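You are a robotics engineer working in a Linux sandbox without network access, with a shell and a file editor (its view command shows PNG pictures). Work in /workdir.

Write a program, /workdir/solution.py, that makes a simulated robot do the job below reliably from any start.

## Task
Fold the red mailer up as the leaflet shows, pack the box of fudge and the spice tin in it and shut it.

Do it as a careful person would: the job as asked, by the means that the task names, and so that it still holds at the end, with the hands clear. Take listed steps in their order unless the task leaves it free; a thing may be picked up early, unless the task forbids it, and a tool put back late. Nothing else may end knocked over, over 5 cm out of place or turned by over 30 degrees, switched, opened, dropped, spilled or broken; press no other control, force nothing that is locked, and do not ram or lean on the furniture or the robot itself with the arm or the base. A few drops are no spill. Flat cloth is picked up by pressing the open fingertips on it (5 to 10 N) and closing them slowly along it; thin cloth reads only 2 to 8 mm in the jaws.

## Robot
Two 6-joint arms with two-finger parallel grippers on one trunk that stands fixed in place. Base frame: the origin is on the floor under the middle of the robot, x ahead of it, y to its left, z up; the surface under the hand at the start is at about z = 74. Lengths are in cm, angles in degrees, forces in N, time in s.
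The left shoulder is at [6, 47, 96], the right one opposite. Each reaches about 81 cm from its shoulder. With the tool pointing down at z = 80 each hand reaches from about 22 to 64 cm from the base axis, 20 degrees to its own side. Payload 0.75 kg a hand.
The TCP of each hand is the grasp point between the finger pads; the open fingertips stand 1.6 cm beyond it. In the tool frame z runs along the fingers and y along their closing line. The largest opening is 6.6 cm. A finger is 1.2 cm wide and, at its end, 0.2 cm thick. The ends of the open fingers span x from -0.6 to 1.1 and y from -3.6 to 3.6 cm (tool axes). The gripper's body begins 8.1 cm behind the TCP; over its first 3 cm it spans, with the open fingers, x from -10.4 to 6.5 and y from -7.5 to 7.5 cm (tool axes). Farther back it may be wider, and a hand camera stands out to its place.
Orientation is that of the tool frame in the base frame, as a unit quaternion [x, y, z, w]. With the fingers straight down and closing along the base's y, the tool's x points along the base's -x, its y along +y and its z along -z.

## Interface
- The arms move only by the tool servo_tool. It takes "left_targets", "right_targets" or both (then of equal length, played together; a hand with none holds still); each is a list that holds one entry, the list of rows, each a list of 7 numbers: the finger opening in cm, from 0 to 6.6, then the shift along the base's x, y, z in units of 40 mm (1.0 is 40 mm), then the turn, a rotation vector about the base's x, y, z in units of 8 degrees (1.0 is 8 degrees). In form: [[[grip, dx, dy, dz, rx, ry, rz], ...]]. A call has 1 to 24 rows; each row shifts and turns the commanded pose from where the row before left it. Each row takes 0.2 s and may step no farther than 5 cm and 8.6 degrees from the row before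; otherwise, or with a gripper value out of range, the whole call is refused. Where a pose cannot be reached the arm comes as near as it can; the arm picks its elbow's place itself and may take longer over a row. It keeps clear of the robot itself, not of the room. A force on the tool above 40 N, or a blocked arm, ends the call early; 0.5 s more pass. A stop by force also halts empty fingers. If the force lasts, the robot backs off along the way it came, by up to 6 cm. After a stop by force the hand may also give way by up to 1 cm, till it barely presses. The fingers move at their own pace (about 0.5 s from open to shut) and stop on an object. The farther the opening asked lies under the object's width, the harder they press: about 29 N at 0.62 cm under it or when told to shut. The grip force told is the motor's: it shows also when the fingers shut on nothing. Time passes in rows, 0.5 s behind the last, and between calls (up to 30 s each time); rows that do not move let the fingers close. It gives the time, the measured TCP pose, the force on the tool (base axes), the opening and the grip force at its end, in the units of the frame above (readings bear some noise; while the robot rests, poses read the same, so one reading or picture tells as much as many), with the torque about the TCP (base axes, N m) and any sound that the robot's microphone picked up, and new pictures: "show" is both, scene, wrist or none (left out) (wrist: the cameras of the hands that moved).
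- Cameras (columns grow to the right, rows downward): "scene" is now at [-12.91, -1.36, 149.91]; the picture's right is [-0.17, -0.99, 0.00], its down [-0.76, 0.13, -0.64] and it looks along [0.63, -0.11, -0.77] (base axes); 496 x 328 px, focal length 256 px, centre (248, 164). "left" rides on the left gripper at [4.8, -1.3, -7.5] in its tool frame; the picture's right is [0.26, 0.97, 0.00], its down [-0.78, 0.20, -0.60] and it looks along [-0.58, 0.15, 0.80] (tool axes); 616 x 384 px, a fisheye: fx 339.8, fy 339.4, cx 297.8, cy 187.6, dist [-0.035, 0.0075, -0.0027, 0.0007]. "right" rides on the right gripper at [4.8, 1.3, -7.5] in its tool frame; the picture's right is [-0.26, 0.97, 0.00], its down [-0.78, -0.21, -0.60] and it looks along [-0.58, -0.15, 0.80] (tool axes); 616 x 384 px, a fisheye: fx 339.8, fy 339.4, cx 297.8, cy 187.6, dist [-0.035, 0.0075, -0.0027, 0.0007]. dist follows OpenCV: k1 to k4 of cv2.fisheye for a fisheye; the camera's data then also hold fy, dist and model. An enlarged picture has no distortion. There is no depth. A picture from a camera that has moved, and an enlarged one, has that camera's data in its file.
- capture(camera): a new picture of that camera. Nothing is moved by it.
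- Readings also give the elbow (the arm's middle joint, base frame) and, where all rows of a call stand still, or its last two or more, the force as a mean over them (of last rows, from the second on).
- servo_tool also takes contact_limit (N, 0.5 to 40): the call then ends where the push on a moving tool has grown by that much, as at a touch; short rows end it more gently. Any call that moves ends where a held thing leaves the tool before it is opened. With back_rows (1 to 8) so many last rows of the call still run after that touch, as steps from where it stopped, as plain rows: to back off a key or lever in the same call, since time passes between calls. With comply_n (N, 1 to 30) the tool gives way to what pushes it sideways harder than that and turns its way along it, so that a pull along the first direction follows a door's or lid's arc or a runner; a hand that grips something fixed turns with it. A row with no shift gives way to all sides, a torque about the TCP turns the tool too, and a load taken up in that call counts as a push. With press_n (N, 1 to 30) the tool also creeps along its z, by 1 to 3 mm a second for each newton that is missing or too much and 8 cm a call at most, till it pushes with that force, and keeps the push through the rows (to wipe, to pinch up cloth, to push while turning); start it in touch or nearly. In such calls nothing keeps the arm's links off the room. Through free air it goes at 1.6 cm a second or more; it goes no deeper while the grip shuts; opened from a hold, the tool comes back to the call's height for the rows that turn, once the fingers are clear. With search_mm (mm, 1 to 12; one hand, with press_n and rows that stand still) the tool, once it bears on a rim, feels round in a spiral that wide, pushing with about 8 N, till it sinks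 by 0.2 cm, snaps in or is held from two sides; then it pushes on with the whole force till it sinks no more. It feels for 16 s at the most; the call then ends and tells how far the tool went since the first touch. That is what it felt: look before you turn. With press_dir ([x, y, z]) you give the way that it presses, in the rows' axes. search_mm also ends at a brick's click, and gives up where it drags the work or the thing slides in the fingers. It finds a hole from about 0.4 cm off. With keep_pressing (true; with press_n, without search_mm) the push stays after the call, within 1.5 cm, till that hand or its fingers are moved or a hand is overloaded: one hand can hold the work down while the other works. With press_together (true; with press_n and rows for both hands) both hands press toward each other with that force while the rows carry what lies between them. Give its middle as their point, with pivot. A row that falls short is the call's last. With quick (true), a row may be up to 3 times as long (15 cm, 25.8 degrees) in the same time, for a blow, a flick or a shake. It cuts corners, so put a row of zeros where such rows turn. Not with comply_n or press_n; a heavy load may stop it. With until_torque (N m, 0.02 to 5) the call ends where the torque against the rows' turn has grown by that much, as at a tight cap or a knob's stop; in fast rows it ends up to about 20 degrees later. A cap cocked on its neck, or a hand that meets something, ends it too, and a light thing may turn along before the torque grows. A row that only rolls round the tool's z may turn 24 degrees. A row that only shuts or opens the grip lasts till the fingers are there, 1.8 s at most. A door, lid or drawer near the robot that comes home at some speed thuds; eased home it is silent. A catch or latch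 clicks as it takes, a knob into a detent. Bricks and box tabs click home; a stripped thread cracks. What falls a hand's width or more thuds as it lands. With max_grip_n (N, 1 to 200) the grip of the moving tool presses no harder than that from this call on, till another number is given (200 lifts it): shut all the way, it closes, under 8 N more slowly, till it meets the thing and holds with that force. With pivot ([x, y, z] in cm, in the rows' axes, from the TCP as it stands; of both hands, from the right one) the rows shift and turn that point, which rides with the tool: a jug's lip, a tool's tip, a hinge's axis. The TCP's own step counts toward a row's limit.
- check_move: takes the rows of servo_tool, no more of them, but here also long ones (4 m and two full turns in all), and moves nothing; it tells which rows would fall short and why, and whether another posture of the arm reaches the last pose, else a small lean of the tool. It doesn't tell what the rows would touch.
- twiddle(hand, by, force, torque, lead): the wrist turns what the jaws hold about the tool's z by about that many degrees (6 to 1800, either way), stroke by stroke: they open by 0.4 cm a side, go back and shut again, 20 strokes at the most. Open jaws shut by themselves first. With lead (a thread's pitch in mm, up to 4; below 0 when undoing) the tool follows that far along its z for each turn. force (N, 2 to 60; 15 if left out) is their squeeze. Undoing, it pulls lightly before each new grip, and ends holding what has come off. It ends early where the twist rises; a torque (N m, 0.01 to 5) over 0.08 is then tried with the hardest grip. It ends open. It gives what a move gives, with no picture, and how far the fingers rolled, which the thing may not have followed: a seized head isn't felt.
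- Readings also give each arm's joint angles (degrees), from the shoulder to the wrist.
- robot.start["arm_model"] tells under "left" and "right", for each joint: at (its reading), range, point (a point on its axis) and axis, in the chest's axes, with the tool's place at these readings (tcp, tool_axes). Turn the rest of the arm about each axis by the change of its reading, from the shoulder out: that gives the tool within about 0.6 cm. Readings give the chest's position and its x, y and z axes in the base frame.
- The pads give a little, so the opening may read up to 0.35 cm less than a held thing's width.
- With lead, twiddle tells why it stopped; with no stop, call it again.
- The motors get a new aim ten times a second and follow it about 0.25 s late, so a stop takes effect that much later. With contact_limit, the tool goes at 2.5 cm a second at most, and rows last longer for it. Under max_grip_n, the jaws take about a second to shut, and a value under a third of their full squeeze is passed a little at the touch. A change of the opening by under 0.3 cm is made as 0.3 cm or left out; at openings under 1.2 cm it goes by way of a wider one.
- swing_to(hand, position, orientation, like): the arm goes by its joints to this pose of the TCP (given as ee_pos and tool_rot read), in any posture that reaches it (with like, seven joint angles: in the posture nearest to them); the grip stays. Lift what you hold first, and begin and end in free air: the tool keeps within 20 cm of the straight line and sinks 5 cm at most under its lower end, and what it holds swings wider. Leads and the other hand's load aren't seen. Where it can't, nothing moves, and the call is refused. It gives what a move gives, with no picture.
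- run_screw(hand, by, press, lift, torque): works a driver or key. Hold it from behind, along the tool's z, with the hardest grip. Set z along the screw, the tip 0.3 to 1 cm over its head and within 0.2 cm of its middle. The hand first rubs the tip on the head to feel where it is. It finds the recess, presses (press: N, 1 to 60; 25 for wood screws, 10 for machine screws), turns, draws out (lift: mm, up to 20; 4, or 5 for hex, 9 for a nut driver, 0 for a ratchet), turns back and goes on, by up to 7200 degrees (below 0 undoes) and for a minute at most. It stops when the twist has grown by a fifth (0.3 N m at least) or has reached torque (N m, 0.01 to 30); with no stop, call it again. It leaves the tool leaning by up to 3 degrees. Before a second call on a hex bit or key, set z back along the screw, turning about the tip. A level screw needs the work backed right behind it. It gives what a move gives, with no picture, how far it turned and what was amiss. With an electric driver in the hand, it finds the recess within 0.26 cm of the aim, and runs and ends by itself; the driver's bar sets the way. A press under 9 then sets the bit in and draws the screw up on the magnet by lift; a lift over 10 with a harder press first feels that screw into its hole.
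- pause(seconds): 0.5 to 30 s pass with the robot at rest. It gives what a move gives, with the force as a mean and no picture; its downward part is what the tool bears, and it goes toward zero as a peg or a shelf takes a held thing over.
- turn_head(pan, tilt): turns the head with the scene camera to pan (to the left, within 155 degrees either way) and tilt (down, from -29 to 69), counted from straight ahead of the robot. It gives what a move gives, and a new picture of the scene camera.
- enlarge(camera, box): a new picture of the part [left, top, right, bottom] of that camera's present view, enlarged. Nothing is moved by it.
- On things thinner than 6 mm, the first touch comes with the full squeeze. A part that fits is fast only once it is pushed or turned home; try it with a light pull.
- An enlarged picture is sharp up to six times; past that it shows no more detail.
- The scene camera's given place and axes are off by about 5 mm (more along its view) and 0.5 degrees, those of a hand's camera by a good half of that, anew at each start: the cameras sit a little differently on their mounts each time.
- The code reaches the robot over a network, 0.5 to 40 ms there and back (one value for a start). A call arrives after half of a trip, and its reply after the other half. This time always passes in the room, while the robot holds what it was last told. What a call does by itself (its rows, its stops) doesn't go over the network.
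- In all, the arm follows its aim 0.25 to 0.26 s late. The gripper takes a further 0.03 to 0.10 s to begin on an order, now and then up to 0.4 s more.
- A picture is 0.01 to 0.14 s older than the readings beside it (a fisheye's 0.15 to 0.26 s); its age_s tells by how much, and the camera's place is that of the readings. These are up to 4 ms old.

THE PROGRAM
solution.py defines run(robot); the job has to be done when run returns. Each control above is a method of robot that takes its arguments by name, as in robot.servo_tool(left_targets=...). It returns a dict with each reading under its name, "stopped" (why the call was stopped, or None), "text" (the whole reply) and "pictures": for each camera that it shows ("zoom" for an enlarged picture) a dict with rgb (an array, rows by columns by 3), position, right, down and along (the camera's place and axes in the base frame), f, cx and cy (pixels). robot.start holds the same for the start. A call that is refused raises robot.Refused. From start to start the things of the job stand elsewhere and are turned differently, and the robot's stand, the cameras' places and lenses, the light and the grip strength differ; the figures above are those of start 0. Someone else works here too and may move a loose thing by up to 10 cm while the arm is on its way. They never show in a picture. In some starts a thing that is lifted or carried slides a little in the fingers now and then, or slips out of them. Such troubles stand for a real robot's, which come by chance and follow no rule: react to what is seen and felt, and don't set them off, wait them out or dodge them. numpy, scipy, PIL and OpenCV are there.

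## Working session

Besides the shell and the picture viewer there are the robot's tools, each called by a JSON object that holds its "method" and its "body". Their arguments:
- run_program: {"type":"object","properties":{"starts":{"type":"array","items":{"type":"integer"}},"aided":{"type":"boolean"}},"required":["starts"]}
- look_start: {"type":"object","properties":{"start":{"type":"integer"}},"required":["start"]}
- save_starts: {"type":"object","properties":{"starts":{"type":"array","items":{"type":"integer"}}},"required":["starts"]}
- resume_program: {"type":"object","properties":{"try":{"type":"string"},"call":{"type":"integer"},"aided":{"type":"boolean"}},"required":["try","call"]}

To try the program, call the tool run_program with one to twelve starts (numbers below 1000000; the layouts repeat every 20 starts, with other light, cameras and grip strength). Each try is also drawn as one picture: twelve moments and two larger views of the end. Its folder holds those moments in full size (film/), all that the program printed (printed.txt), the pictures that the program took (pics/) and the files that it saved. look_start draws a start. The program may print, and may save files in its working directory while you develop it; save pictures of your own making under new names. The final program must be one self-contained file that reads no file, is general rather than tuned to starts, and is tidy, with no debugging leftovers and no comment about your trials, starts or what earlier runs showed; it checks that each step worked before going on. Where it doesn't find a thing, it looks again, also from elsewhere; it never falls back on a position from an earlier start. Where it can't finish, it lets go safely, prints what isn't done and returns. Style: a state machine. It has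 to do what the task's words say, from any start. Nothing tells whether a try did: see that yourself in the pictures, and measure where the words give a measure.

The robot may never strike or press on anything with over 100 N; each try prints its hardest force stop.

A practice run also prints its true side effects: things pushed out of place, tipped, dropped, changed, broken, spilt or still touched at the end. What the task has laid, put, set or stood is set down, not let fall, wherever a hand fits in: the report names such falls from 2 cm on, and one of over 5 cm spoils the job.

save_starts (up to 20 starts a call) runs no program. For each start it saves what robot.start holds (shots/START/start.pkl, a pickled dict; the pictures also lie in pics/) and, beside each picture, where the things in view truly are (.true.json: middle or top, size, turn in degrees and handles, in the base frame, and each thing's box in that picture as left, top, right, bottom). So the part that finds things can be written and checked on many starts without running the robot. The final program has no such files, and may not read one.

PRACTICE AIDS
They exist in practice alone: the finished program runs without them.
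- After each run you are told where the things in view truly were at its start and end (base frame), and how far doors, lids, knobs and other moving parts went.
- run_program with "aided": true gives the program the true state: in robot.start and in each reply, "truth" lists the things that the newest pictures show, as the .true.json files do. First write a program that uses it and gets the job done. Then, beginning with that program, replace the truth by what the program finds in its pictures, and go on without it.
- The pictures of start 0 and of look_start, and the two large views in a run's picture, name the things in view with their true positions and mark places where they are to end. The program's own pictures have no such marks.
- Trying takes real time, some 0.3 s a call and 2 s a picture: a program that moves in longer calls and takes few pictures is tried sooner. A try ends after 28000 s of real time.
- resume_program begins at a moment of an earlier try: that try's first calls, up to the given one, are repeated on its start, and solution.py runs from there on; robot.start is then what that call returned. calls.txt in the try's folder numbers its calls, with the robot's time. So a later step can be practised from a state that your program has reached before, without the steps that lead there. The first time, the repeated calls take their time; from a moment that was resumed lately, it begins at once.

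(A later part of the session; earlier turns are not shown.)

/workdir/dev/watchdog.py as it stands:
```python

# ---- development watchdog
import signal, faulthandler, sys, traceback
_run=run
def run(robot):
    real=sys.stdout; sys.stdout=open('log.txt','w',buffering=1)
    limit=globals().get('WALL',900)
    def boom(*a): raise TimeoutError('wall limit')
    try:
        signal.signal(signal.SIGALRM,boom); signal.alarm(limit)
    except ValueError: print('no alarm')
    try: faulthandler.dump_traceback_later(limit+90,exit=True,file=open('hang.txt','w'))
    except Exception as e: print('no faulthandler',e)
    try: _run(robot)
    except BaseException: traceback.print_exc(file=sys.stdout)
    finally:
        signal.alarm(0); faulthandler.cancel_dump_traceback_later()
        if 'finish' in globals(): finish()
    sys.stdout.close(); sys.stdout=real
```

```bash
cd /workdir; ls; wc -l src/*.py dev/*.py; cat dev/build.sh; ls runs | tail -20
```

```text
__pycache__
dev
geo0.py
pics
runs
shots
solution.py
src
start0
   217 src/a_core.py
   226 src/b_arms.py
   132 src/c_model.py
   189 src/d_calib.py
   157 src/d_sight.py
    66 src/e_eyes.py
   458 src/h_moves.py
   148 src/i_pack.py
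   101 src/j_lid.py
     4 src/k_job.py
    28 dev/aid.py
    42 dev/aid2.py
    48 dev/cal1.py
    46 dev/cal2.py
     9 dev/cal3.py
    11 dev/cal4.py
    28 dev/e1.py
    41 dev/e10.py
     6 dev/e11.py
    23 dev/e12.py
    37 dev/e13.py
    17 dev/e14.py
    37 dev/e15.py
    11 dev/e16.py
    24 dev/e2.py
    33 dev/e20.py
    20 dev/e3.py
    22 dev/e4.py
    38 dev/e5.py
    31 dev/e6.py
    35 dev/e7.py
    29 dev/e8.py
    55 dev/e9.py
    67 dev/fake.py
     5 dev/fit1.py
    38 dev/fit2.py
    44 dev/fit3.py
    26 dev/fk2.py
    20 dev/gr.py
    34 dev/kin.py
    83 dev/lib0.py
    62 dev/model.py
    12 dev/mont.py
    33 dev/off.py
    20 dev/rect.py
    17 dev/t_sight.py
    17 dev/top.py
    17 dev/views.py
    19 dev/watchdog.py
  2883 total
#!/bin/bash
cd /workdir; cat src/[a-y]_*.py dev/aid.py dev/aid2.py "$@" dev/watchdog.py > solution.py; python3 -m py_compile solution.py && echo built
028_start13
028_start20
029_start20
030_start13
031_start13
032_start20
033_start20
034_start20
035_start20
036_start33
036_start40
036_start58
037_start58
038_start58
039_start58
040_start58
041_start58
042_start58
043_start58
044_start58
```

```bash
cd /workdir; cat src/a_core.py src/b_arms.py
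```

```text
import re
from collections import namedtuple
from functools import lru_cache

import cv2
import numpy as np
from scipy.spatial.transform import Rotation

# --------------------------------------------------------------------------
# Geometry (cm and degrees throughout)
# --------------------------------------------------------------------------
TABLE = 74.0
UP = np.array([0.0, 0.0, 1.0])
HANDS = ("left", "right")


class Trouble(Exception):
    """A step did not go as planned."""


def unit(v):
    v = np.asarray(v, float)
    return v / np.linalg.norm(v)


def sind(a):
    return np.sin(np.radians(a))


def cosd(a):
    return np.cos(np.radians(a))


def wrap(a, period=360.0):
    return (a + period / 2) % period - period / 2


def rot_x(a):
    c, s = cosd(a), sind(a)
    return np.array([[1, 0, 0], [0, c, -s], [0, s, c]])


def rot_y(a):
    c, s = cosd(a), sind(a)
    return np.array([[c, 0, s], [0, 1, 0], [-s, 0, c]])


def rot_z(a):
    c, s = cosd(a), sind(a)
    return np.array([[c, -s, 0], [s, c, 0], [0, 0, 1]])


def from_rotvec(w):
    return cv2.Rodrigues(np.radians(np.asarray(w, float)))[0]


def to_rotvec(R):
    return np.degrees(Rotation.from_matrix(R).as_rotvec())


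def robust_fit(misfit, x, doubt, widths):
    """Gauss-Newton steps on misfit(x), with x near zero by `doubt` and misfits beyond `widths` counting less.

    Returns x, its weight matrix and the misfits.
    """
    doubt = np.asarray(doubt, float)
    for width in widths:
        r = misfit(x)
        J = np.column_stack([(misfit(x + 1e-3 * d) - r) / 1e-3 for d in np.diag(doubt)])
        step = np.zeros(len(x))
        for _ in range(6):
            weight = 1 / (1 + ((r + J @ step) / width) ** 2)
            H = J.T @ (weight[:, None] * J) + np.eye(len(x))
            step = -np.linalg.solve(H, J.T @ (weight * r) + x / doubt)
        x = x + step * doubt
    return x, H / np.outer(doubt, doubt), misfit(x)


def tool_frame(z, y):
    """Tool axes with the fingers along z and closing as nearly along y as can be."""
    z = unit(z)
    y = unit(np.asarray(y, float) - z * (z @ y))
    return np.column_stack([np.cross(y, z), y, z])


def steps_between(a, b, step, turn):
    need = max(np.linalg.norm(b[0] - a[0]) / step, np.linalg.norm(to_rotvec(b[1] @ a[1].T)) / turn)
    return max(1, int(np.ceil(need - 1e-6)))


def through(poses, step=1.0, turn=6.0):
    """Poses (p, R, opening) on straight lines through some poses, the first left out."""
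    way = []
    for a, b in zip(poses, poses[1:]):
        n, w = steps_between(a, b, step, turn), to_rotvec(b[1] @ a[1].T)
        way += [(a[0] + (b[0] - a[0]) * f, from_rotvec(w * f) @ a[1], a[2] + (b[2] - a[2]) * f) for f in np.arange(1, n + 1) / n]
    return way


def moved(pose, shift, opening=None):
    return pose[0] + shift, pose[1], pose[2] if opening is None else opening


# --------------------------------------------------------------------------
# Arm kinematics
# --------------------------------------------------------------------------
MIRROR = {"left": -1.0, "right": 1.0}
SHOULDER = {"left": np.array([6.0, 47.0, 96.0]), "right": np.array([6.0, -47.0, 96.0])}
UPPER_ARM = np.array([6.0, 0.0, 30.0])
FOREARM = 30.0
WRIST_TO_TCP = 20.0
FLANGE = np.array([[0.0, 0, 1], [0, 1, 0], [-1, 0, 0]])
JOINT_RANGE = np.array([[-170, 170], [-100, 66], [16, 172], [-168, 168], [9, 121], [-168, 168]], float)


def arm_chain(hand, q):
    """TCP, tool axes, joint axes and a point on each joint axis."""
    s = MIRROR[hand]
    waist = rot_z(s * q[0])
    upper = waist @ rot_y(q[1])
    fore = upper @ rot_y(q[2] - 90)
    rolled = fore @ rot_x(s * q[3])
    bent = rolled @ rot_y(q[4])
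    elbow = SHOULDER[hand] + upper @ UPPER_ARM
    wrist = elbow + FOREARM * fore[:, 0]
    axes = np.array([s * UP, waist[:, 1], waist[:, 1], s * fore[:, 0], rolled[:, 1], s * bent[:, 0]])
    points = np.array([SHOULDER[hand], SHOULDER[hand], elbow, wrist, wrist, wrist])
    return wrist + WRIST_TO_TCP * bent[:, 0], bent @ rot_x(s * q[5]) @ FLANGE, axes, points


def forward(hand, q):
    return arm_chain(hand, q)[:2]


def inverse(hand, p, R):
    """Joint angles for a pose (elbow up, wrist bent forward), or None if it is too far."""
    s = MIRROR[hand]
    w = p - WRIST_TO_TCP * R[:, 2] - SHOULDER[hand]
    a, d = np.linalg.norm(UPPER_ARM), np.linalg.norm(w)
    if not 10.0 < d < a + FOREARM - 0.01:
        return None
    waist = np.degrees(np.arctan2(w[1], w[0]))
    rise = np.degrees(np.arcsin(w[2] / d))
    upper = rise + np.degrees(np.arccos((a * a + d * d - FOREARM**2) / (2 * a * d)))
    fore = rise - np.degrees(np.arccos((FOREARM**2 + d * d - a * a) / (2 * FOREARM * d)))
    shoulder = np.degrees(np.arctan2(UPPER_ARM[2], UPPER_ARM[0])) - upper
    W = (rot_z(waist) @ rot_y(-fore)).T @ R @ FLANGE.T
    wrist = np.degrees([np.arctan2(W[1, 0], -W[2, 0]), np.arccos(np.clip(W[0, 0], -1, 1)), np.arctan2(W[0, 1], W[0, 2])])
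    return np.array([s * waist, shoulder, 90 - fore - shoulder, s * wrist[0], wrist[1], s * wrist[2]])


def joint_margin(q):
    """Degrees left to the nearest end of the joints' working ranges."""
    return -99.0 if q is None else float(min((q - JOINT_RANGE[:, 0]).min(), (JOINT_RANGE[:, 1] - q).min()))


# --------------------------------------------------------------------------
# The shape of a hand, for keeping clear
# --------------------------------------------------------------------------
OPEN, SHUT = 6.6, 0.0
TIP = np.array([0.25, 0.0, 1.6])
PLATFORM_EDGE, PLATFORM_TOP = 17.0, 83.3


def hand_boxes(opening):
    """(low corner, high corner) of the boxes that make up a hand, in tool axes."""
    boxes = [((-2.3, -7.5, -10.2), (2.3, 7.5, -7.6)), ((-12.0, -2.4, -13.5), (-2.3, 2.4, -8.6)),
             ((2.3, -2.6, -10.0), (6.5, 2.6, -7.0)), ((-3.0, -3.0, -23.0), (3.0, 3.0, -10.2))]
    for low, high, half, thick in ((0.4, 1.6, 0.8, 0.45), (-1.4, 0.4, 1.3, 1.05), (-3.2, -1.4, 1.9, 1.7), (-7.6, -3.2, 2.6, 2.3)):
        boxes.append(((0.25 - half, opening / 2, low), (0.25 + half, opening / 2 + thick, high)))
        boxes.append(((0.25 - half, -opening / 2 - thick, low), (0.25 + half, -opening / 2, high)))
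    return np.array(boxes)


@lru_cache(maxsize=None)
def hand_points(opening):
    """Points along the edges of a hand's boxes."""
    points = []
    for low, high in hand_boxes(opening):
        grid = np.stack(np.meshgrid(*[np.linspace(a, b, 2 + int((b - a) / 2.2)) for a, b in zip(low, high)]), -1).reshape(-1, 3)
        points.append(grid[((grid == low) | (grid == high)).sum(1) >= 2])
    return np.concatenate(points)


def hand_cloud(pose):
    return pose[0] + hand_points(round(float(pose[2]), 1)) @ pose[1].T


def distance_to_hand(points, pose):
    """Distance of the nearest of some points from a hand at (p, R, opening); below 0 inside it."""
    boxes = hand_boxes(pose[2])
    local = ((points - pose[0]) @ pose[1])[:, None]
    gap = np.maximum(boxes[:, 0] - local, local - boxes[:, 1])
    return float((np.linalg.norm(np.maximum(gap, 0), axis=-1) + np.minimum(gap.max(-1), 0)).min())


def hands_gap(a, b):
    return min(distance_to_hand(hand_cloud(a), b), distance_to_hand(hand_cloud(b), a))


def platform_gap(pose):
    cloud = hand_cloud(pose)
    return float(np.maximum(cloud[:, 0] - PLATFORM_EDGE, cloud[:, 2] - PLATFORM_TOP).min())


def hand_frame(lean, closing, camera):
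    """Tool axes for a hand that leans by the level vector `lean` (degrees), its fisheye on the side `camera`."""
    angle = np.linalg.norm(lean)
    R = tool_frame(-UP * cosd(angle) - np.asarray(lean) / max(angle, 1e-9) * sind(angle), closing)
    return R if R[:, 0] @ camera > 0 else R @ rot_z(180)


def tips_at(point, R, opening=SHUT, finger=None):
    """The pose with the fingertips' middle at a point, or the pad's tip of the finger on the side `finger`."""
    tip = TIP if finger is None else TIP + [0, np.sign(R[:, 1] @ finger) * opening / 2, 0]
    return point - R @ tip, R, opening


# --------------------------------------------------------------------------
# Moving the soft arms precisely
# --------------------------------------------------------------------------
STICTION = np.array([0.15, 0.96, 0.40, 0.22, 0.27, 0.21])
CREEP = np.array([0.1, 0.04, 0.14, 0.25, 0.4, 0.5])
ROW_SHIFT, ROW_TURN = 4.9, 8.4
BODY_MARGIN = 1.0


def sag(hand, q):
    """How far gravity draws each joint from its aim."""
    _, R, axes, points = arm_chain(hand, q)
    lever = np.cross(-UP, axes)
    upper, fore, tool = lever @ (points[2] - points[1]) / 30, lever @ (points[3] - points[2]) / 30, lever @ R[:, 2]
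    return np.array([0, 0.67 * upper[1] + 0.98 * fore[1], 0.35 * fore[2], 0.43 * tool[3], 0.47 * tool[4], 0])


class Arm:
    """One arm: what it was told, where it is, and what its readings are off by."""

    def __init__(self, hand, reading):
        self.hand = hand
        self.zero, self.base, self.tool, self.mount = np.zeros(6), np.zeros(3), np.zeros(3), np.zeros(6)
        self.lag = np.zeros(6)
        self.sent = (np.array(reading[hand + "_ee_pos"]), Rotation.from_quat(reading[hand + "_tool_rot"]).as_matrix())
        self.time = reading["t"]
        self.read(reading)
        self.grip = min(OPEN, self.width)
        self.goal = self.q.copy()
        self.learn()

    def read(self, reading):
        self.read_pose = (np.array(reading[self.hand + "_ee_pos"]),
                          Rotation.from_quat(reading[self.hand + "_tool_rot"]).as_matrix())
        q = inverse(self.hand, *self.read_pose)
        self.q = np.delete(reading[self.hand + "_joint angles"], 2) if q is None else q
        self.force = np.array(reading[self.hand + "_wrist_force"])
        self.width = reading[self.hand + "_grip_width"]

    def place(self, q):
        """Where the tool truly is when the joints read q."""
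        p, R = forward(self.hand, q + self.zero)
        return p + self.base + R @ self.tool, R

    def joints(self, p, R):
        """What the joints read when the tool truly is at a pose, or None."""
        q = inverse(self.hand, p - self.base - R @ self.tool, R)
        return None if q is None else q - self.zero

    def camera(self, picture, q):
        """A picture of this hand's camera, with the camera's true place."""
        local, (p, R) = shifted(in_axes(picture, *forward(self.hand, q)), self.mount), self.place(q)
        return in_axes(local, -R.T @ p, R.T)

    @property
    def pose(self):
        return *self.place(self.q), self.grip

    @property
    def tips(self):
        p, R, _ = self.pose
        return p + R @ TIP

    @property
    def target(self):
        """Where the tool was last meant to go."""
        return *self.place(self.goal), self.grip

    def learn(self):
        """With the hand in free air: note the offset between commands and the motors' aim."""
        p, R = forward(self.hand, self.q - self.lag - sag(self.hand, self.q))
        self.offset = (p - self.sent[0], self.sent[1].T @ R)

    def halt(self, grip):
        """After a stop, the motors aim at where the arm stands."""
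        self.goal, self.grip = self.q.copy(), grip
        self.lag = np.clip(-sag(self.hand, self.q), -STICTION, STICTION)
        self.learn()

    def rest(self, until):
        """Standing joints creep toward their aim."""
        eased = self.lag * np.exp(-CREEP * max(0.0, until - self.time))
        self.goal = self.goal + eased - self.lag
        self.lag, self.time = eased, until

    def solve(self, p, R):
        q = self.joints(p, R)
        if joint_margin(q) < -2:
            raise Trouble(f"the {self.hand} hand cannot reach {np.round(p, 1)}")
        return q

    def can_reach(self, poses, margin=2.0):
        """Whether the joints and the robot's own body let the hand get to all these poses."""
        for p, R, opening in poses:
            q = self.joints(p, R)
            if joint_margin(q) < margin or platform_gap((*forward(self.hand, q), opening)) < BODY_MARGIN:
                return False
        return True

    def joint_way(self, pose, start=None, step=4.0, turn=7.0):
        """Poses on the way there by the joints."""
        a, b = self.goal if start is None else self.solve(*start[:2]), self.solve(*pose[:2])
        probe = [self.place(a + (b - a) * k / 8) for k in range(9)]
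        n = 8 * max(max(np.linalg.norm(y[0] - x[0]) / step, np.linalg.norm(to_rotvec(y[1] @ x[1].T)) / turn)
                    for x, y in zip(probe, probe[1:]))
        n = max(1, int(np.ceil(max(n, np.abs(b - a).max() / 12))))
        return [(*self.place(a + (b - a) * k / n), pose[2]) for k in range(1, n + 1)]

    def aims(self, poses):
        """Commanded poses that lead the joints by their friction; the first only takes up the slack."""
        joints = [self.solve(*pose[:2]) for pose in poses]
        out = []
        for k, q in enumerate(joints):
            step = q - self.goal
            self.lag = np.where(np.abs(step) > 0.02, -np.sign(step) * STICTION, self.lag)
            for aim in ([self.goal, q] if k == 0 else [q]):
                p, R = forward(self.hand, aim - self.lag - sag(self.hand, aim))
                out.append((p - self.offset[0], R @ self.offset[1].T))
            self.goal = q
        return out


class Rig:
    """Both arms and the cameras."""

    def __init__(self, robot):
        self.robot = robot
        self.reply, self.time = robot.start, robot.start["t"]
        self.arms = {hand: Arm(hand, robot.start) for hand in HANDS}
        self.clicks = 0

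    def __getitem__(self, hand):
        return self.arms[hand]

    def call(self, tool, **arguments):
        self.reply = getattr(self.robot, tool)(**arguments)
        self.clicks += sum(line.count("click") for line in self.reply["text"].split("\n") if line.startswith("heard"))
        if "left_ee_pos" in self.reply:
            self.time = self.reply["t"]
            for arm in self.arms.values():
                arm.read(self.reply)
        return self.reply

    def check(self, ways):
        """Refuse ways that are out of reach or bring the hands into each other."""
        for hand, way in ways.items():
            for pose in way:
                self[hand].solve(*pose[:2])
        limit = min(0.2, hands_gap(self["left"].pose, self["right"].pose) - 0.2)
        for k in range(max(map(len, ways.values()))):
            if hands_gap(*[ways[hand][k] if hand in ways else self[hand].pose for hand in HANDS]) < limit:
                raise Trouble("the hands would meet")

    def follow(self, ways, free=False, settle=0, carrying=False, **options):
        """Lead the hands through lists of true poses (p, R, opening), one pose a row.

        free says that the hands end in free air. Returns why the motion was stopped, or None.
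        """
        count = max(map(len, ways.values()))
        ways = {hand: list(way) + [way[-1]] * (count - len(way) + settle) for hand, way in ways.items()}
        self.check(ways)
        aims, grips, rows, steps = {}, {}, {hand: [] for hand in ways}, []
        for hand, way in ways.items():
            self[hand].rest(self.time)
            aims[hand], grips[hand] = self[hand].aims(way), [self[hand].grip] + [pose[2] for pose in way]
        for k in range(count + settle + 1):
            parts = max(steps_between(self[h].sent, aims[h][k], ROW_SHIFT, ROW_TURN) for h in ways)
            steps += [k] * parts
            for hand in ways:
                arm, (p, R) = self[hand], aims[hand][k]
                row = [grips[hand][k], *((p - arm.sent[0]) / 4 / parts), *(to_rotvec(R @ arm.sent[1].T) / 8 / parts)]
                rows[hand] += [[float(x) for x in row]] * parts
                arm.sent, arm.grip = (p, R), grips[hand][k]
        size, show = int(np.ceil(len(steps) / np.ceil(len(steps) / 24))), options.pop("show", None)
        for first in range(0, len(steps), size):
            batch = {hand + "_targets": [rows[hand][first:first + size]] for hand in ways}
            if show and first + size >= len(steps):
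                batch["show"] = show
            reply = self.call("servo_tool", **batch, **options)
            stopped = reply["stopped"] or ("a move fell short" if "out of reach" in reply["text"] else None)
            if stopped:
                row = re.search(r"row (\d+)", stopped)
                done = steps[min(first + (int(row[1]) - 1 if row else 0), len(steps) - 1)]
                for hand in ways:
                    self[hand].halt(grips[hand][done])
                if "held thing" in stopped and not carrying:
                    done = min(max(1, done - 1), count + settle - 1)
                    return self.follow({hand: way[done:] for hand, way in ways.items()}, free, **options) if done else None
                if "contact_limit" not in options:
                    raise Trouble(stopped)
                break
        for hand in ways:
            arm = self[hand]
            arm.time = self.time
            if free or options.get("press_n"):
                arm.goal = arm.q.copy()
                arm.learn()
        return self.reply["stopped"]

    def line(self, hand, *poses, step=1.0, turn=6.0, **options):
        """Straight lines from pose to pose."""
        return self.follow({hand: through([self[hand].target, *poses], step, turn)}, **options)

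    def travel(self, goals, **options):
        """Through free air by the joints."""
        return self.follow({hand: self[hand].joint_way(pose) for hand, pose in goals.items()}, free=True, **options)

    def press(self, hand, force, direction=-UP, rows=6, **options):
        """Creep along a direction until the hand pushes with this force."""
        arm = self[hand]
        self.call("servo_tool", **{hand + "_targets": [[[float(arm.grip)] + [0.0] * 6] * rows]},
                  press_n=force, press_dir=[float(x) for x in direction], **options)
        arm.goal, arm.time = arm.q.copy(), self.time
        arm.learn()
        return self.reply["stopped"]

    def nudge(self, hand, shift):
        """Move a hand's command by a small step, whatever holds the hand back."""
        arm = self[hand]
        rows = [[float(x) for x in (arm.grip, *(shift / 8), 0, 0, 0)]] * 2
        stopped = self.call("servo_tool", **{hand + "_targets": [rows]})["stopped"]
        arm.sent, arm.goal, arm.time = (arm.sent[0] + shift, arm.sent[1]), arm.q.copy(), self.time
        if stopped:
            arm.halt(arm.grip)
            raise Trouble(stopped)
```

```bash
cd /workdir; cat src/c_model.py src/d_calib.py
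```

```text
# --------------------------------------------------------------------------
# The mailer: panels of the blank in its own axes (u across, v toward the lid)
# --------------------------------------------------------------------------
CARD = 0.28
SIDES = {"L": -1.0, "R": 1.0}


def build_panels():
    """name: (parent, point on the crease, crease axis, outline)."""

    def both(half):
        return half + [(-u, v) for u, v in half[::-1]]

    panels = {
        "base": (None, None, None, both([(8.83, -5.4), (8.83, 5.4)])),
        "front": ("base", (0, -5.4), (-1, 0), both([(0.4, -10.85), (0.85, -11.2), (1.1, -11.9), (8.48, -11.9), (8.48, -5.4)])),
        "back": ("base", (0, 5.4), (1, 0), both([(8.48, 5.4), (8.48, 11.9)])),
        "lid": ("back", (0, 11.9), (1, 0), both([(7.75, 11.9), (7.75, 22.38)])),
        "flap": ("lid", (0, 22.38), (1, 0),
                 both([(7.25, 22.38), (7.25, 26.1), (7.05, 27.0), (6.6, 27.65), (5.95, 28.1), (5.1, 28.28)])),
    }
    ear = [(8.48, 5.75), (13.1, 5.75), (13.45, 6.1), (13.45, 10.1), (11.0, 11.55), (8.48, 11.65)]
    wing = [(7.75, 12.2), (8.6, 12.35), (9.7, 12.85), (11.0, 13.85), (12.2, 15.1), (13.3, 16.55), (13.3, 19.8), (7.75, 21.75)]
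    for side, s in SIDES.items():
        for name, parent, outline in (
            ("back ear", "back", ear),
            ("front ear", "front", [(u, -v) for u, v in ear]),
            ("outer", "base", [(8.83, -5.52), (15.33, -5.52), (15.33, 5.52), (8.83, 5.52)]),
            ("top", "outer " + side, [(15.33, -5.12), (16.02, -5.12), (16.02, 5.12), (15.33, 5.12)]),
            ("inner", "top " + side, [(16.02, -5.12), (22.28, -4.85), (22.28, 4.85), (16.02, 5.12)]),
            ("wing", "lid", wing),
        ):
            panels[f"{name} {side}"] = (parent, (s * outline[0][0], 0), (0, -s), [(s * u, v) for u, v in outline])
    return panels


PANELS = build_panels()


def outline_edges(outline):
    """(start, end, outward normal) of each edge of an outline."""
    outline = np.array(outline, float)
    turn = np.sign(cv2.contourArea(outline.astype("f4"), True))
    return [(a, b, turn * unit([b[1] - a[1], a[0] - b[0]])) for a, b in zip(outline, np.roll(outline, -1, 0))]


def edge_samples(step=0.45):
    """Panel number, place and outward normal of points along all panels' edges, the tabs left out."""
    rows = [(k, *(a + (b - a) * f), 0.0, *normal, 0.0)
            for k, panel in enumerate(PANELS.values()) for a, b, normal in outline_edges(panel[3])
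            for count in [max(1, int(np.linalg.norm(b - a) / step))] for f in (np.arange(count) + 0.5) / count]
    rows = np.array([row for row in rows if not (abs(row[1]) > 22 and 1.5 < abs(row[2]) < 4.2)])
    return rows[:, 0].astype(int), rows[:, 1:4], rows[:, 4:]


def outline_grid(outline, step=0.8):
    """Points spread over a panel and along its edges."""
    outline = np.array(outline, "f4")
    grid = np.stack(np.meshgrid(*[np.linspace(a, b, 2 + int((b - a) / step)) for a, b in zip(outline.min(0), outline.max(0))]), -1)
    inside = [p for p in grid.reshape(-1, 2).tolist() if cv2.pointPolygonTest(outline, p, True) > -0.01]
    return np.pad(np.concatenate([inside, outline]), ((0, 0), (0, 1)))


EDGE_PANEL, EDGE_POINT, EDGE_NORMAL = edge_samples()
PANEL_GRID = {name: outline_grid(panel[3]) for name, panel in PANELS.items()}
PANEL_BOUNDS = [np.array([(*normal, -normal @ a) for a, _, normal in outline_edges(cv2.convexHull(np.array(panel[3], "f4"))[:, 0])])
                for panel in PANELS.values()]


class Mailer:
    """Where the mailer lies and how far each crease is folded."""

    def __init__(self, x, y, yaw, angles=None):
        self.x, self.y, self.yaw = x, y, yaw
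        self.angles = dict.fromkeys(PANELS, 0.0) | (angles or {})

    @property
    def axes(self):
        return rot_z(self.yaw)

    def at(self, u, v, height=0.0):
        return np.array([self.x, self.y, TABLE]) + self.axes @ [u, v, height]

    def changed(self, shift=(0.0, 0.0, 0.0), angles=None):
        return Mailer(self.x + shift[0], self.y + shift[1], self.yaw + shift[2], self.angles | (angles or {}))

    def panel_poses(self):
        """For each panel, (R, t) that take its flat mid-plane points to the base frame."""
        poses = {}
        for name, (parent, point, axis, _) in PANELS.items():
            if parent is None:
                poses[name] = (self.axes, self.at(0, 0, CARD / 2))
            elif self.angles[name] == 0:
                poses[name] = poses[parent]
            else:
                R, t = poses[parent]
                fold, crease = from_rotvec(self.angles[name] * np.array([*axis, 0.0])), np.array([*point, 0.0])
                poses[name] = (R @ fold, t + R @ (crease - fold @ crease))
        return poses

    def edges(self, eye, which=slice(None)):
        """Points, tangents and outward normals of the panels' edges, on the faces turned to an eye."""
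        R, t = (np.array(part)[EDGE_PANEL[which]] for part in zip(*self.panel_poses().values()))
        points, normals = np.einsum("nij,nj->ni", R, EDGE_POINT[which]) + t, np.einsum("nij,nj->ni", R, EDGE_NORMAL[which])
        face = R[:, :, 2] * np.sign(((eye - points) * R[:, :, 2]).sum(1, keepdims=True))
        return points + face * CARD / 2, np.cross(face, normals), normals

    def ray_hits(self, eye, points):
        """For each panel and ray from an eye through a point: where they meet (1 is at the point), or infinity."""
        hits = []
        for (R, t), bounds in zip(self.panel_poses().values(), PANEL_BOUNDS):
            origin, rays = (eye - t) @ R, (points - eye) @ R
            reach = (np.sign(origin[2]) * CARD / 2 - origin[2]) / (rays[:, 2] + 1e-12)
            inside = ((origin[:2] + reach[:, None] * rays[:, :2]) @ bounds[:, :2].T + bounds[:, 2]).max(1) <= 0
            hits.append(np.where(inside & (reach > 0), reach, np.inf))
        return np.array(hits)

    def silhouette(self, eye):
        """Which edge points have no other panel just beyond them, as seen from an eye."""
        points, tangents, normals = self.edges(eye)
        across = np.cross(points - eye, tangents)
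        across /= np.linalg.norm(across, axis=1, keepdims=True)
        slant = (across * normals).sum(1, keepdims=True)
        free = np.isinf(self.ray_hits(eye, points + 0.4 * np.sign(slant) * across)).all(0)
        return np.flatnonzero(free & (np.abs(slant[:, 0]) > 0.15))

    def clearance(self, poses, panels=None):
        """How near a hand comes, in any of some poses, to the panels that stand up."""
        points = [PANEL_GRID[name] @ R.T + t for name, (R, t) in self.panel_poses().items()
                  if R[2, 2] < 0.95 and (panels is None or name in panels)]
        return min(distance_to_hand(np.concatenate(points), pose) for pose in poses) - CARD / 2 if points else np.inf

# --------------------------------------------------------------------------
# Cameras and calibration against the flat blank
# --------------------------------------------------------------------------
def project(camera, points):
    """Pixel places of points."""
    d = np.asarray(points) - camera["position"]
    x, y, z = d @ camera["right"], d @ camera["down"], d @ camera["along"]
    if camera.get("model") == "fisheye":
        r = np.hypot(x, y) + 1e-9
        angle = np.arctan2(r, z)
        scale = angle * np.polyval([*camera["dist"][::-1], 1.0], angle * angle) / r
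        return np.stack([camera["cx"] + camera["f"] * x * scale, camera["cy"] + camera["fy"] * y * scale], -1) - 0.5
    z = np.maximum(z, 1e-3)
    return np.stack([camera["cx"] + camera["f"] * x / z, camera["cy"] + camera["f"] * y / z], -1) - 0.5


def shifted(camera, x):
    """The camera moved by x[:3] and turned about its own place by the rotation vector x[3:]."""
    R = from_rotvec(x[3:])
    return {**camera, "position": np.asarray(camera["position"]) + x[:3],
            **{axis: R @ np.asarray(camera[axis]) for axis in ("right", "down", "along")}}


def in_axes(camera, p, R):
    """The camera as given in the axes R that stand at p."""
    return {**camera, "position": R.T @ (camera["position"] - p), **{axis: R.T @ camera[axis] for axis in ("right", "down", "along")}}


def sample(image, xy):
    return cv2.remap(image, xy[..., 0].astype("f4"), xy[..., 1].astype("f4"), cv2.INTER_LINEAR,
                     borderMode=cv2.BORDER_CONSTANT, borderValue=np.nan)


def is_red(rgb):
    return (rgb[..., 0] - rgb[..., 1] > 0.22 * (rgb[..., 0] + rgb[..., 1] + 20)) & (rgb[..., 2] > 0.55 * rgb[..., 1])


def is_green(rgb):
    return (rgb[..., 1] > 1.06 * rgb[..., 0]) & (rgb[..., 1] > 0.92 * rgb[..., 2]) & (rgb[..., 1] > 45)


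def is_hand(rgb):
    return (np.ptp(rgb, axis=-1) < 0.3 * rgb.max(-1) + 6) & (rgb.max(-1) < 125) & ~is_green(rgb)


def is_backdrop(rgb):
    return (rgb[..., 0] - rgb[..., 1] < 0.08 * (rgb[..., 0] + rgb[..., 1] + 20)) & ~is_hand(rgb)


def redness(rgb):
    return ((rgb[..., :1] - rgb[..., 1:2]) / (rgb[..., :1] + rgb[..., 1:2] + 20)) * 150


def smoothed(picture, gains=1.0):
    return {**picture, **{key: np.array(picture[key], float) for key in ("position", "right", "down", "along")},
            "image": cv2.GaussianBlur((picture["rgb"] * gains).astype("f4"), (0, 0), 0.7)}


def find_edges(camera, points, tangents, outward, reach, inside, outside, measure=None):
    """Search across some edges for a step from one kind of colour to another.

    Returns which of the points have one, where it lies in the picture, and the direction across it.
    """
    start = project(camera, points)
    along = project(camera, points + 0.02 * tangents) - start
    across = np.stack([along[:, 1], -along[:, 0]], 1) / (np.linalg.norm(along, axis=1, keepdims=True) + 1e-9)
    across *= np.sign(((project(camera, points + 0.02 * outward) - start) * across).sum(1, keepdims=True))
    steps = np.arange(-reach - 3, reach + 3.1, 0.5)
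    colours = sample(camera["image"], start[:, None] + steps[None, :, None] * across[:, None])
    values = measure(colours) if measure else colours
    k = np.arange(len(steps) - 12)
    score = np.nan_to_num(np.linalg.norm(values[:, k + 8] - values[:, k + 4], axis=-1))
    score *= inside(colours[:, k]) * outside(colours[:, k + 12]) * np.exp(-0.5 * (steps[k + 6] / (0.8 * reach)) ** 2)
    found = np.flatnonzero(score.max(1) > 6)
    best = score.argmax(1)[found]
    part = values[found[:, None], best[:, None] + np.arange(13)]
    rise = part[:, :1] - part[:, -1:]
    share = np.clip(((part - part[:, -1:]) * rise).sum(-1) / ((rise * rise).sum(-1) + 1e-9), 0, 1)
    return found, start[found] + (steps[best] + 0.5 * (np.nansum(share, 1) - 0.5))[:, None] * across[found], across[found]


def fit_to_edges(camera, rim, reaches, doubt, *colours):
    """The shift of a camera that lays a rim (points, tangents, outward) on its edges, and the fit's weight matrix."""
    x = np.zeros(6)
    for reach in reaches:
        found, edge, across = find_edges(shifted(camera, x), *rim, reach, *colours)
        if len(found) < 28:
            return None
        blur = max(0.5, reach / 10)
        x, weight, errors = robust_fit(lambda y: ((project(shifted(camera, y), rim[0][found]) - edge) * across).sum(1) / blur,
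                                       x, doubt, (4, 2))
    return (x, weight) if np.median(np.abs(errors)) < 1.4 else None


def finger_rim():
    """The edges of the open fingers' ends, in tool axes."""
    rim = []
    for s in (-1, 1):
        for start, way, outward, lengths in (
            ((-0.08, 3.3, 1.6), (1, 0, 0), (0, 0, 1), np.linspace(0.2, 0.85, 6)),
            ((-0.1, 3.3, 1.6), (-0.36, 0.1, -1), (-1, 0, 0), np.linspace(0.3, 4.5, 12)),
            ((0.86, 3.6, 1.6), (0.203, 0.43, -1), (1, 0, 0), np.linspace(0.4, 3.0, 8)),
        ):
            rim += [np.array([np.add(start, np.multiply(way, d)), way, outward]) * [1, s, 1] for d in lengths]
    return tuple(np.swapaxes(rim, 0, 1))


def find_mount(hand, views):
    """How a hand's camera sits on its mount, from the open fingers in its pictures."""
    fits = [fit_to_edges(in_axes(picture, *forward(hand, q)), finger_rim(), (24, 16, 10, 6, 4, 3),
                         [0.25] * 3 + [0.25] * 3, is_hand, lambda rgb: ~is_hand(rgb)) for q, picture in views]
    fits = [fit[0] for fit in fits if fit is not None]
    return np.median(fits, 0) if fits else np.zeros(6)


def fit_to_blank(camera, blank, reaches=(45, 40, 30, 20, 12, 8, 5, 4, 4), doubt=(3, 3, 3, 6, 6, 6)):
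    rim = blank.edges(camera["position"], blank.silhouette(camera["position"]))
    return fit_to_edges(camera, rim, reaches, doubt, is_red, is_green, redness)


def camera_change(camera, other):
    """The shift that takes one camera's place and axes to another's."""
    axes = [np.column_stack([c[axis] for axis in ("right", "down", "along")]) for c in (camera, other)]
    return np.r_[other["position"] - camera["position"], to_rotvec(axes[1] @ axes[0].T)]


def calibrate(rig, views, blank):
    """Find the arms' errors, the scene camera's error and the blank's place from (camera name, joints, picture) views.

    Returns the blank, the scene camera's shift and how many views of each camera agree with them.
    """
    fitted = []
    for name, q, picture in views:
        fit = fit_to_blank(picture, blank, *([(24, 16, 12, 8, 5, 4), [2.0] * 6] if name == "scene" else []))
        if fit is not None:
            spread = 2 * np.linalg.inv(fit[1]) + np.diag([0.03**2] * 3 + [0.1**2] * 3)
            fitted.append((name, q, picture, fit[0], np.linalg.cholesky(np.linalg.inv(spread)).T))
    mounts = {hand: find_mount(hand, [view[1:] for view in views if view[0] == hand]) for hand in HANDS}
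    doubt = np.r_[np.tile([0.7, 0.7, 0.7, 2.5, 2.5, 3] + [0.3] * 3 + [0.15] * 3 + [0.15] * 3, 2), [0.5] * 6, 2.0, 2.0, 3.0]

    def misfit(x):
        for hand, own in zip(HANDS, (x[:15], x[15:30])):
            rig[hand].zero, rig[hand].base, rig[hand].tool = own[:6], own[6:9], own[9:12]
            rig[hand].mount = mounts[hand] + np.r_[0, 0, 0, own[12:]]
        out, turn = [], rot_z(x[38])
        for name, q, picture, seen, weight in fitted:
            camera = shifted(picture, x[30:36]) if name == "scene" else rig[name].camera(picture, q)
            camera = in_axes(camera, blank.at(0, 0) + [x[36], x[37], 0] - turn @ blank.at(0, 0), turn)
            out.append(weight @ (camera_change(picture, camera) - seen))
        return np.concatenate(out)

    x, _, errors = robust_fit(misfit, np.zeros(39), doubt, (100, 10, 3))
    errors = np.abs(errors).reshape(-1, 6).max(1)
    good = {name: sum(f[0] == name and e < 6 for f, e in zip(fitted, errors)) for name in (*HANDS, "scene")}
    return blank.changed(x[36:]), x[30:36], good


def track(mailer, cameras, doubts, slack, loose):
    """Fit the mailer's silhouette to some pictures.

    doubts: how far each camera may be off; slack: how far the mailer may have moved (cm);
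    loose: how far some creases may be off. Returns the mailer, each camera's shift and its count of fitting edge points.
    """
    names, first = list(loose), 3 + len(loose)
    doubt = np.concatenate([[slack, slack, 5 * slack], list(loose.values()), *doubts])

    def state(y):
        return (mailer.changed(y[:3], {name: mailer.angles[name] + d for name, d in zip(names, y[3:])}),
                [shifted(camera, shift) for camera, shift in zip(cameras, y[first:].reshape(-1, 6))])

    def misfit(y):
        m, seen = state(y)
        return np.concatenate([((project(camera, m.edges(camera["position"], which)[0]) - edge) * across).sum(1) / blur
                               for camera, (which, edge, across) in zip(seen, matches)])

    x = np.zeros(len(doubt))
    for reach in [r for r in (2.4, 1.8, 1.3, 0.9, 0.6, 0.4, 0.25, 0.15, 0.15) if r <= max(0.6, 1.5 * slack)]:
        m, seen = state(x)
        matches, blur = [], max(1.0, 4 * reach)
        for camera in seen:
            which = m.silhouette(camera["position"])
            rim = m.edges(camera["position"], which)
            pixels = reach * camera["f"] / np.percentile(np.linalg.norm(rim[0] - camera["position"], axis=1), 25)
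            found, edge, across = find_edges(camera, *rim, int(np.clip(pixels, 3, 45)), is_red, is_backdrop, redness)
            matches.append((which[found], edge, across))
        x, _, errors = robust_fit(misfit, x, doubt, (1.5,))
    errors = np.split(np.abs(errors), np.cumsum([len(match[0]) for match in matches]))
    return state(x)[0], x[first:].reshape(-1, 6), [int((e < 1.5).sum()) for e in errors[:-1]]
```

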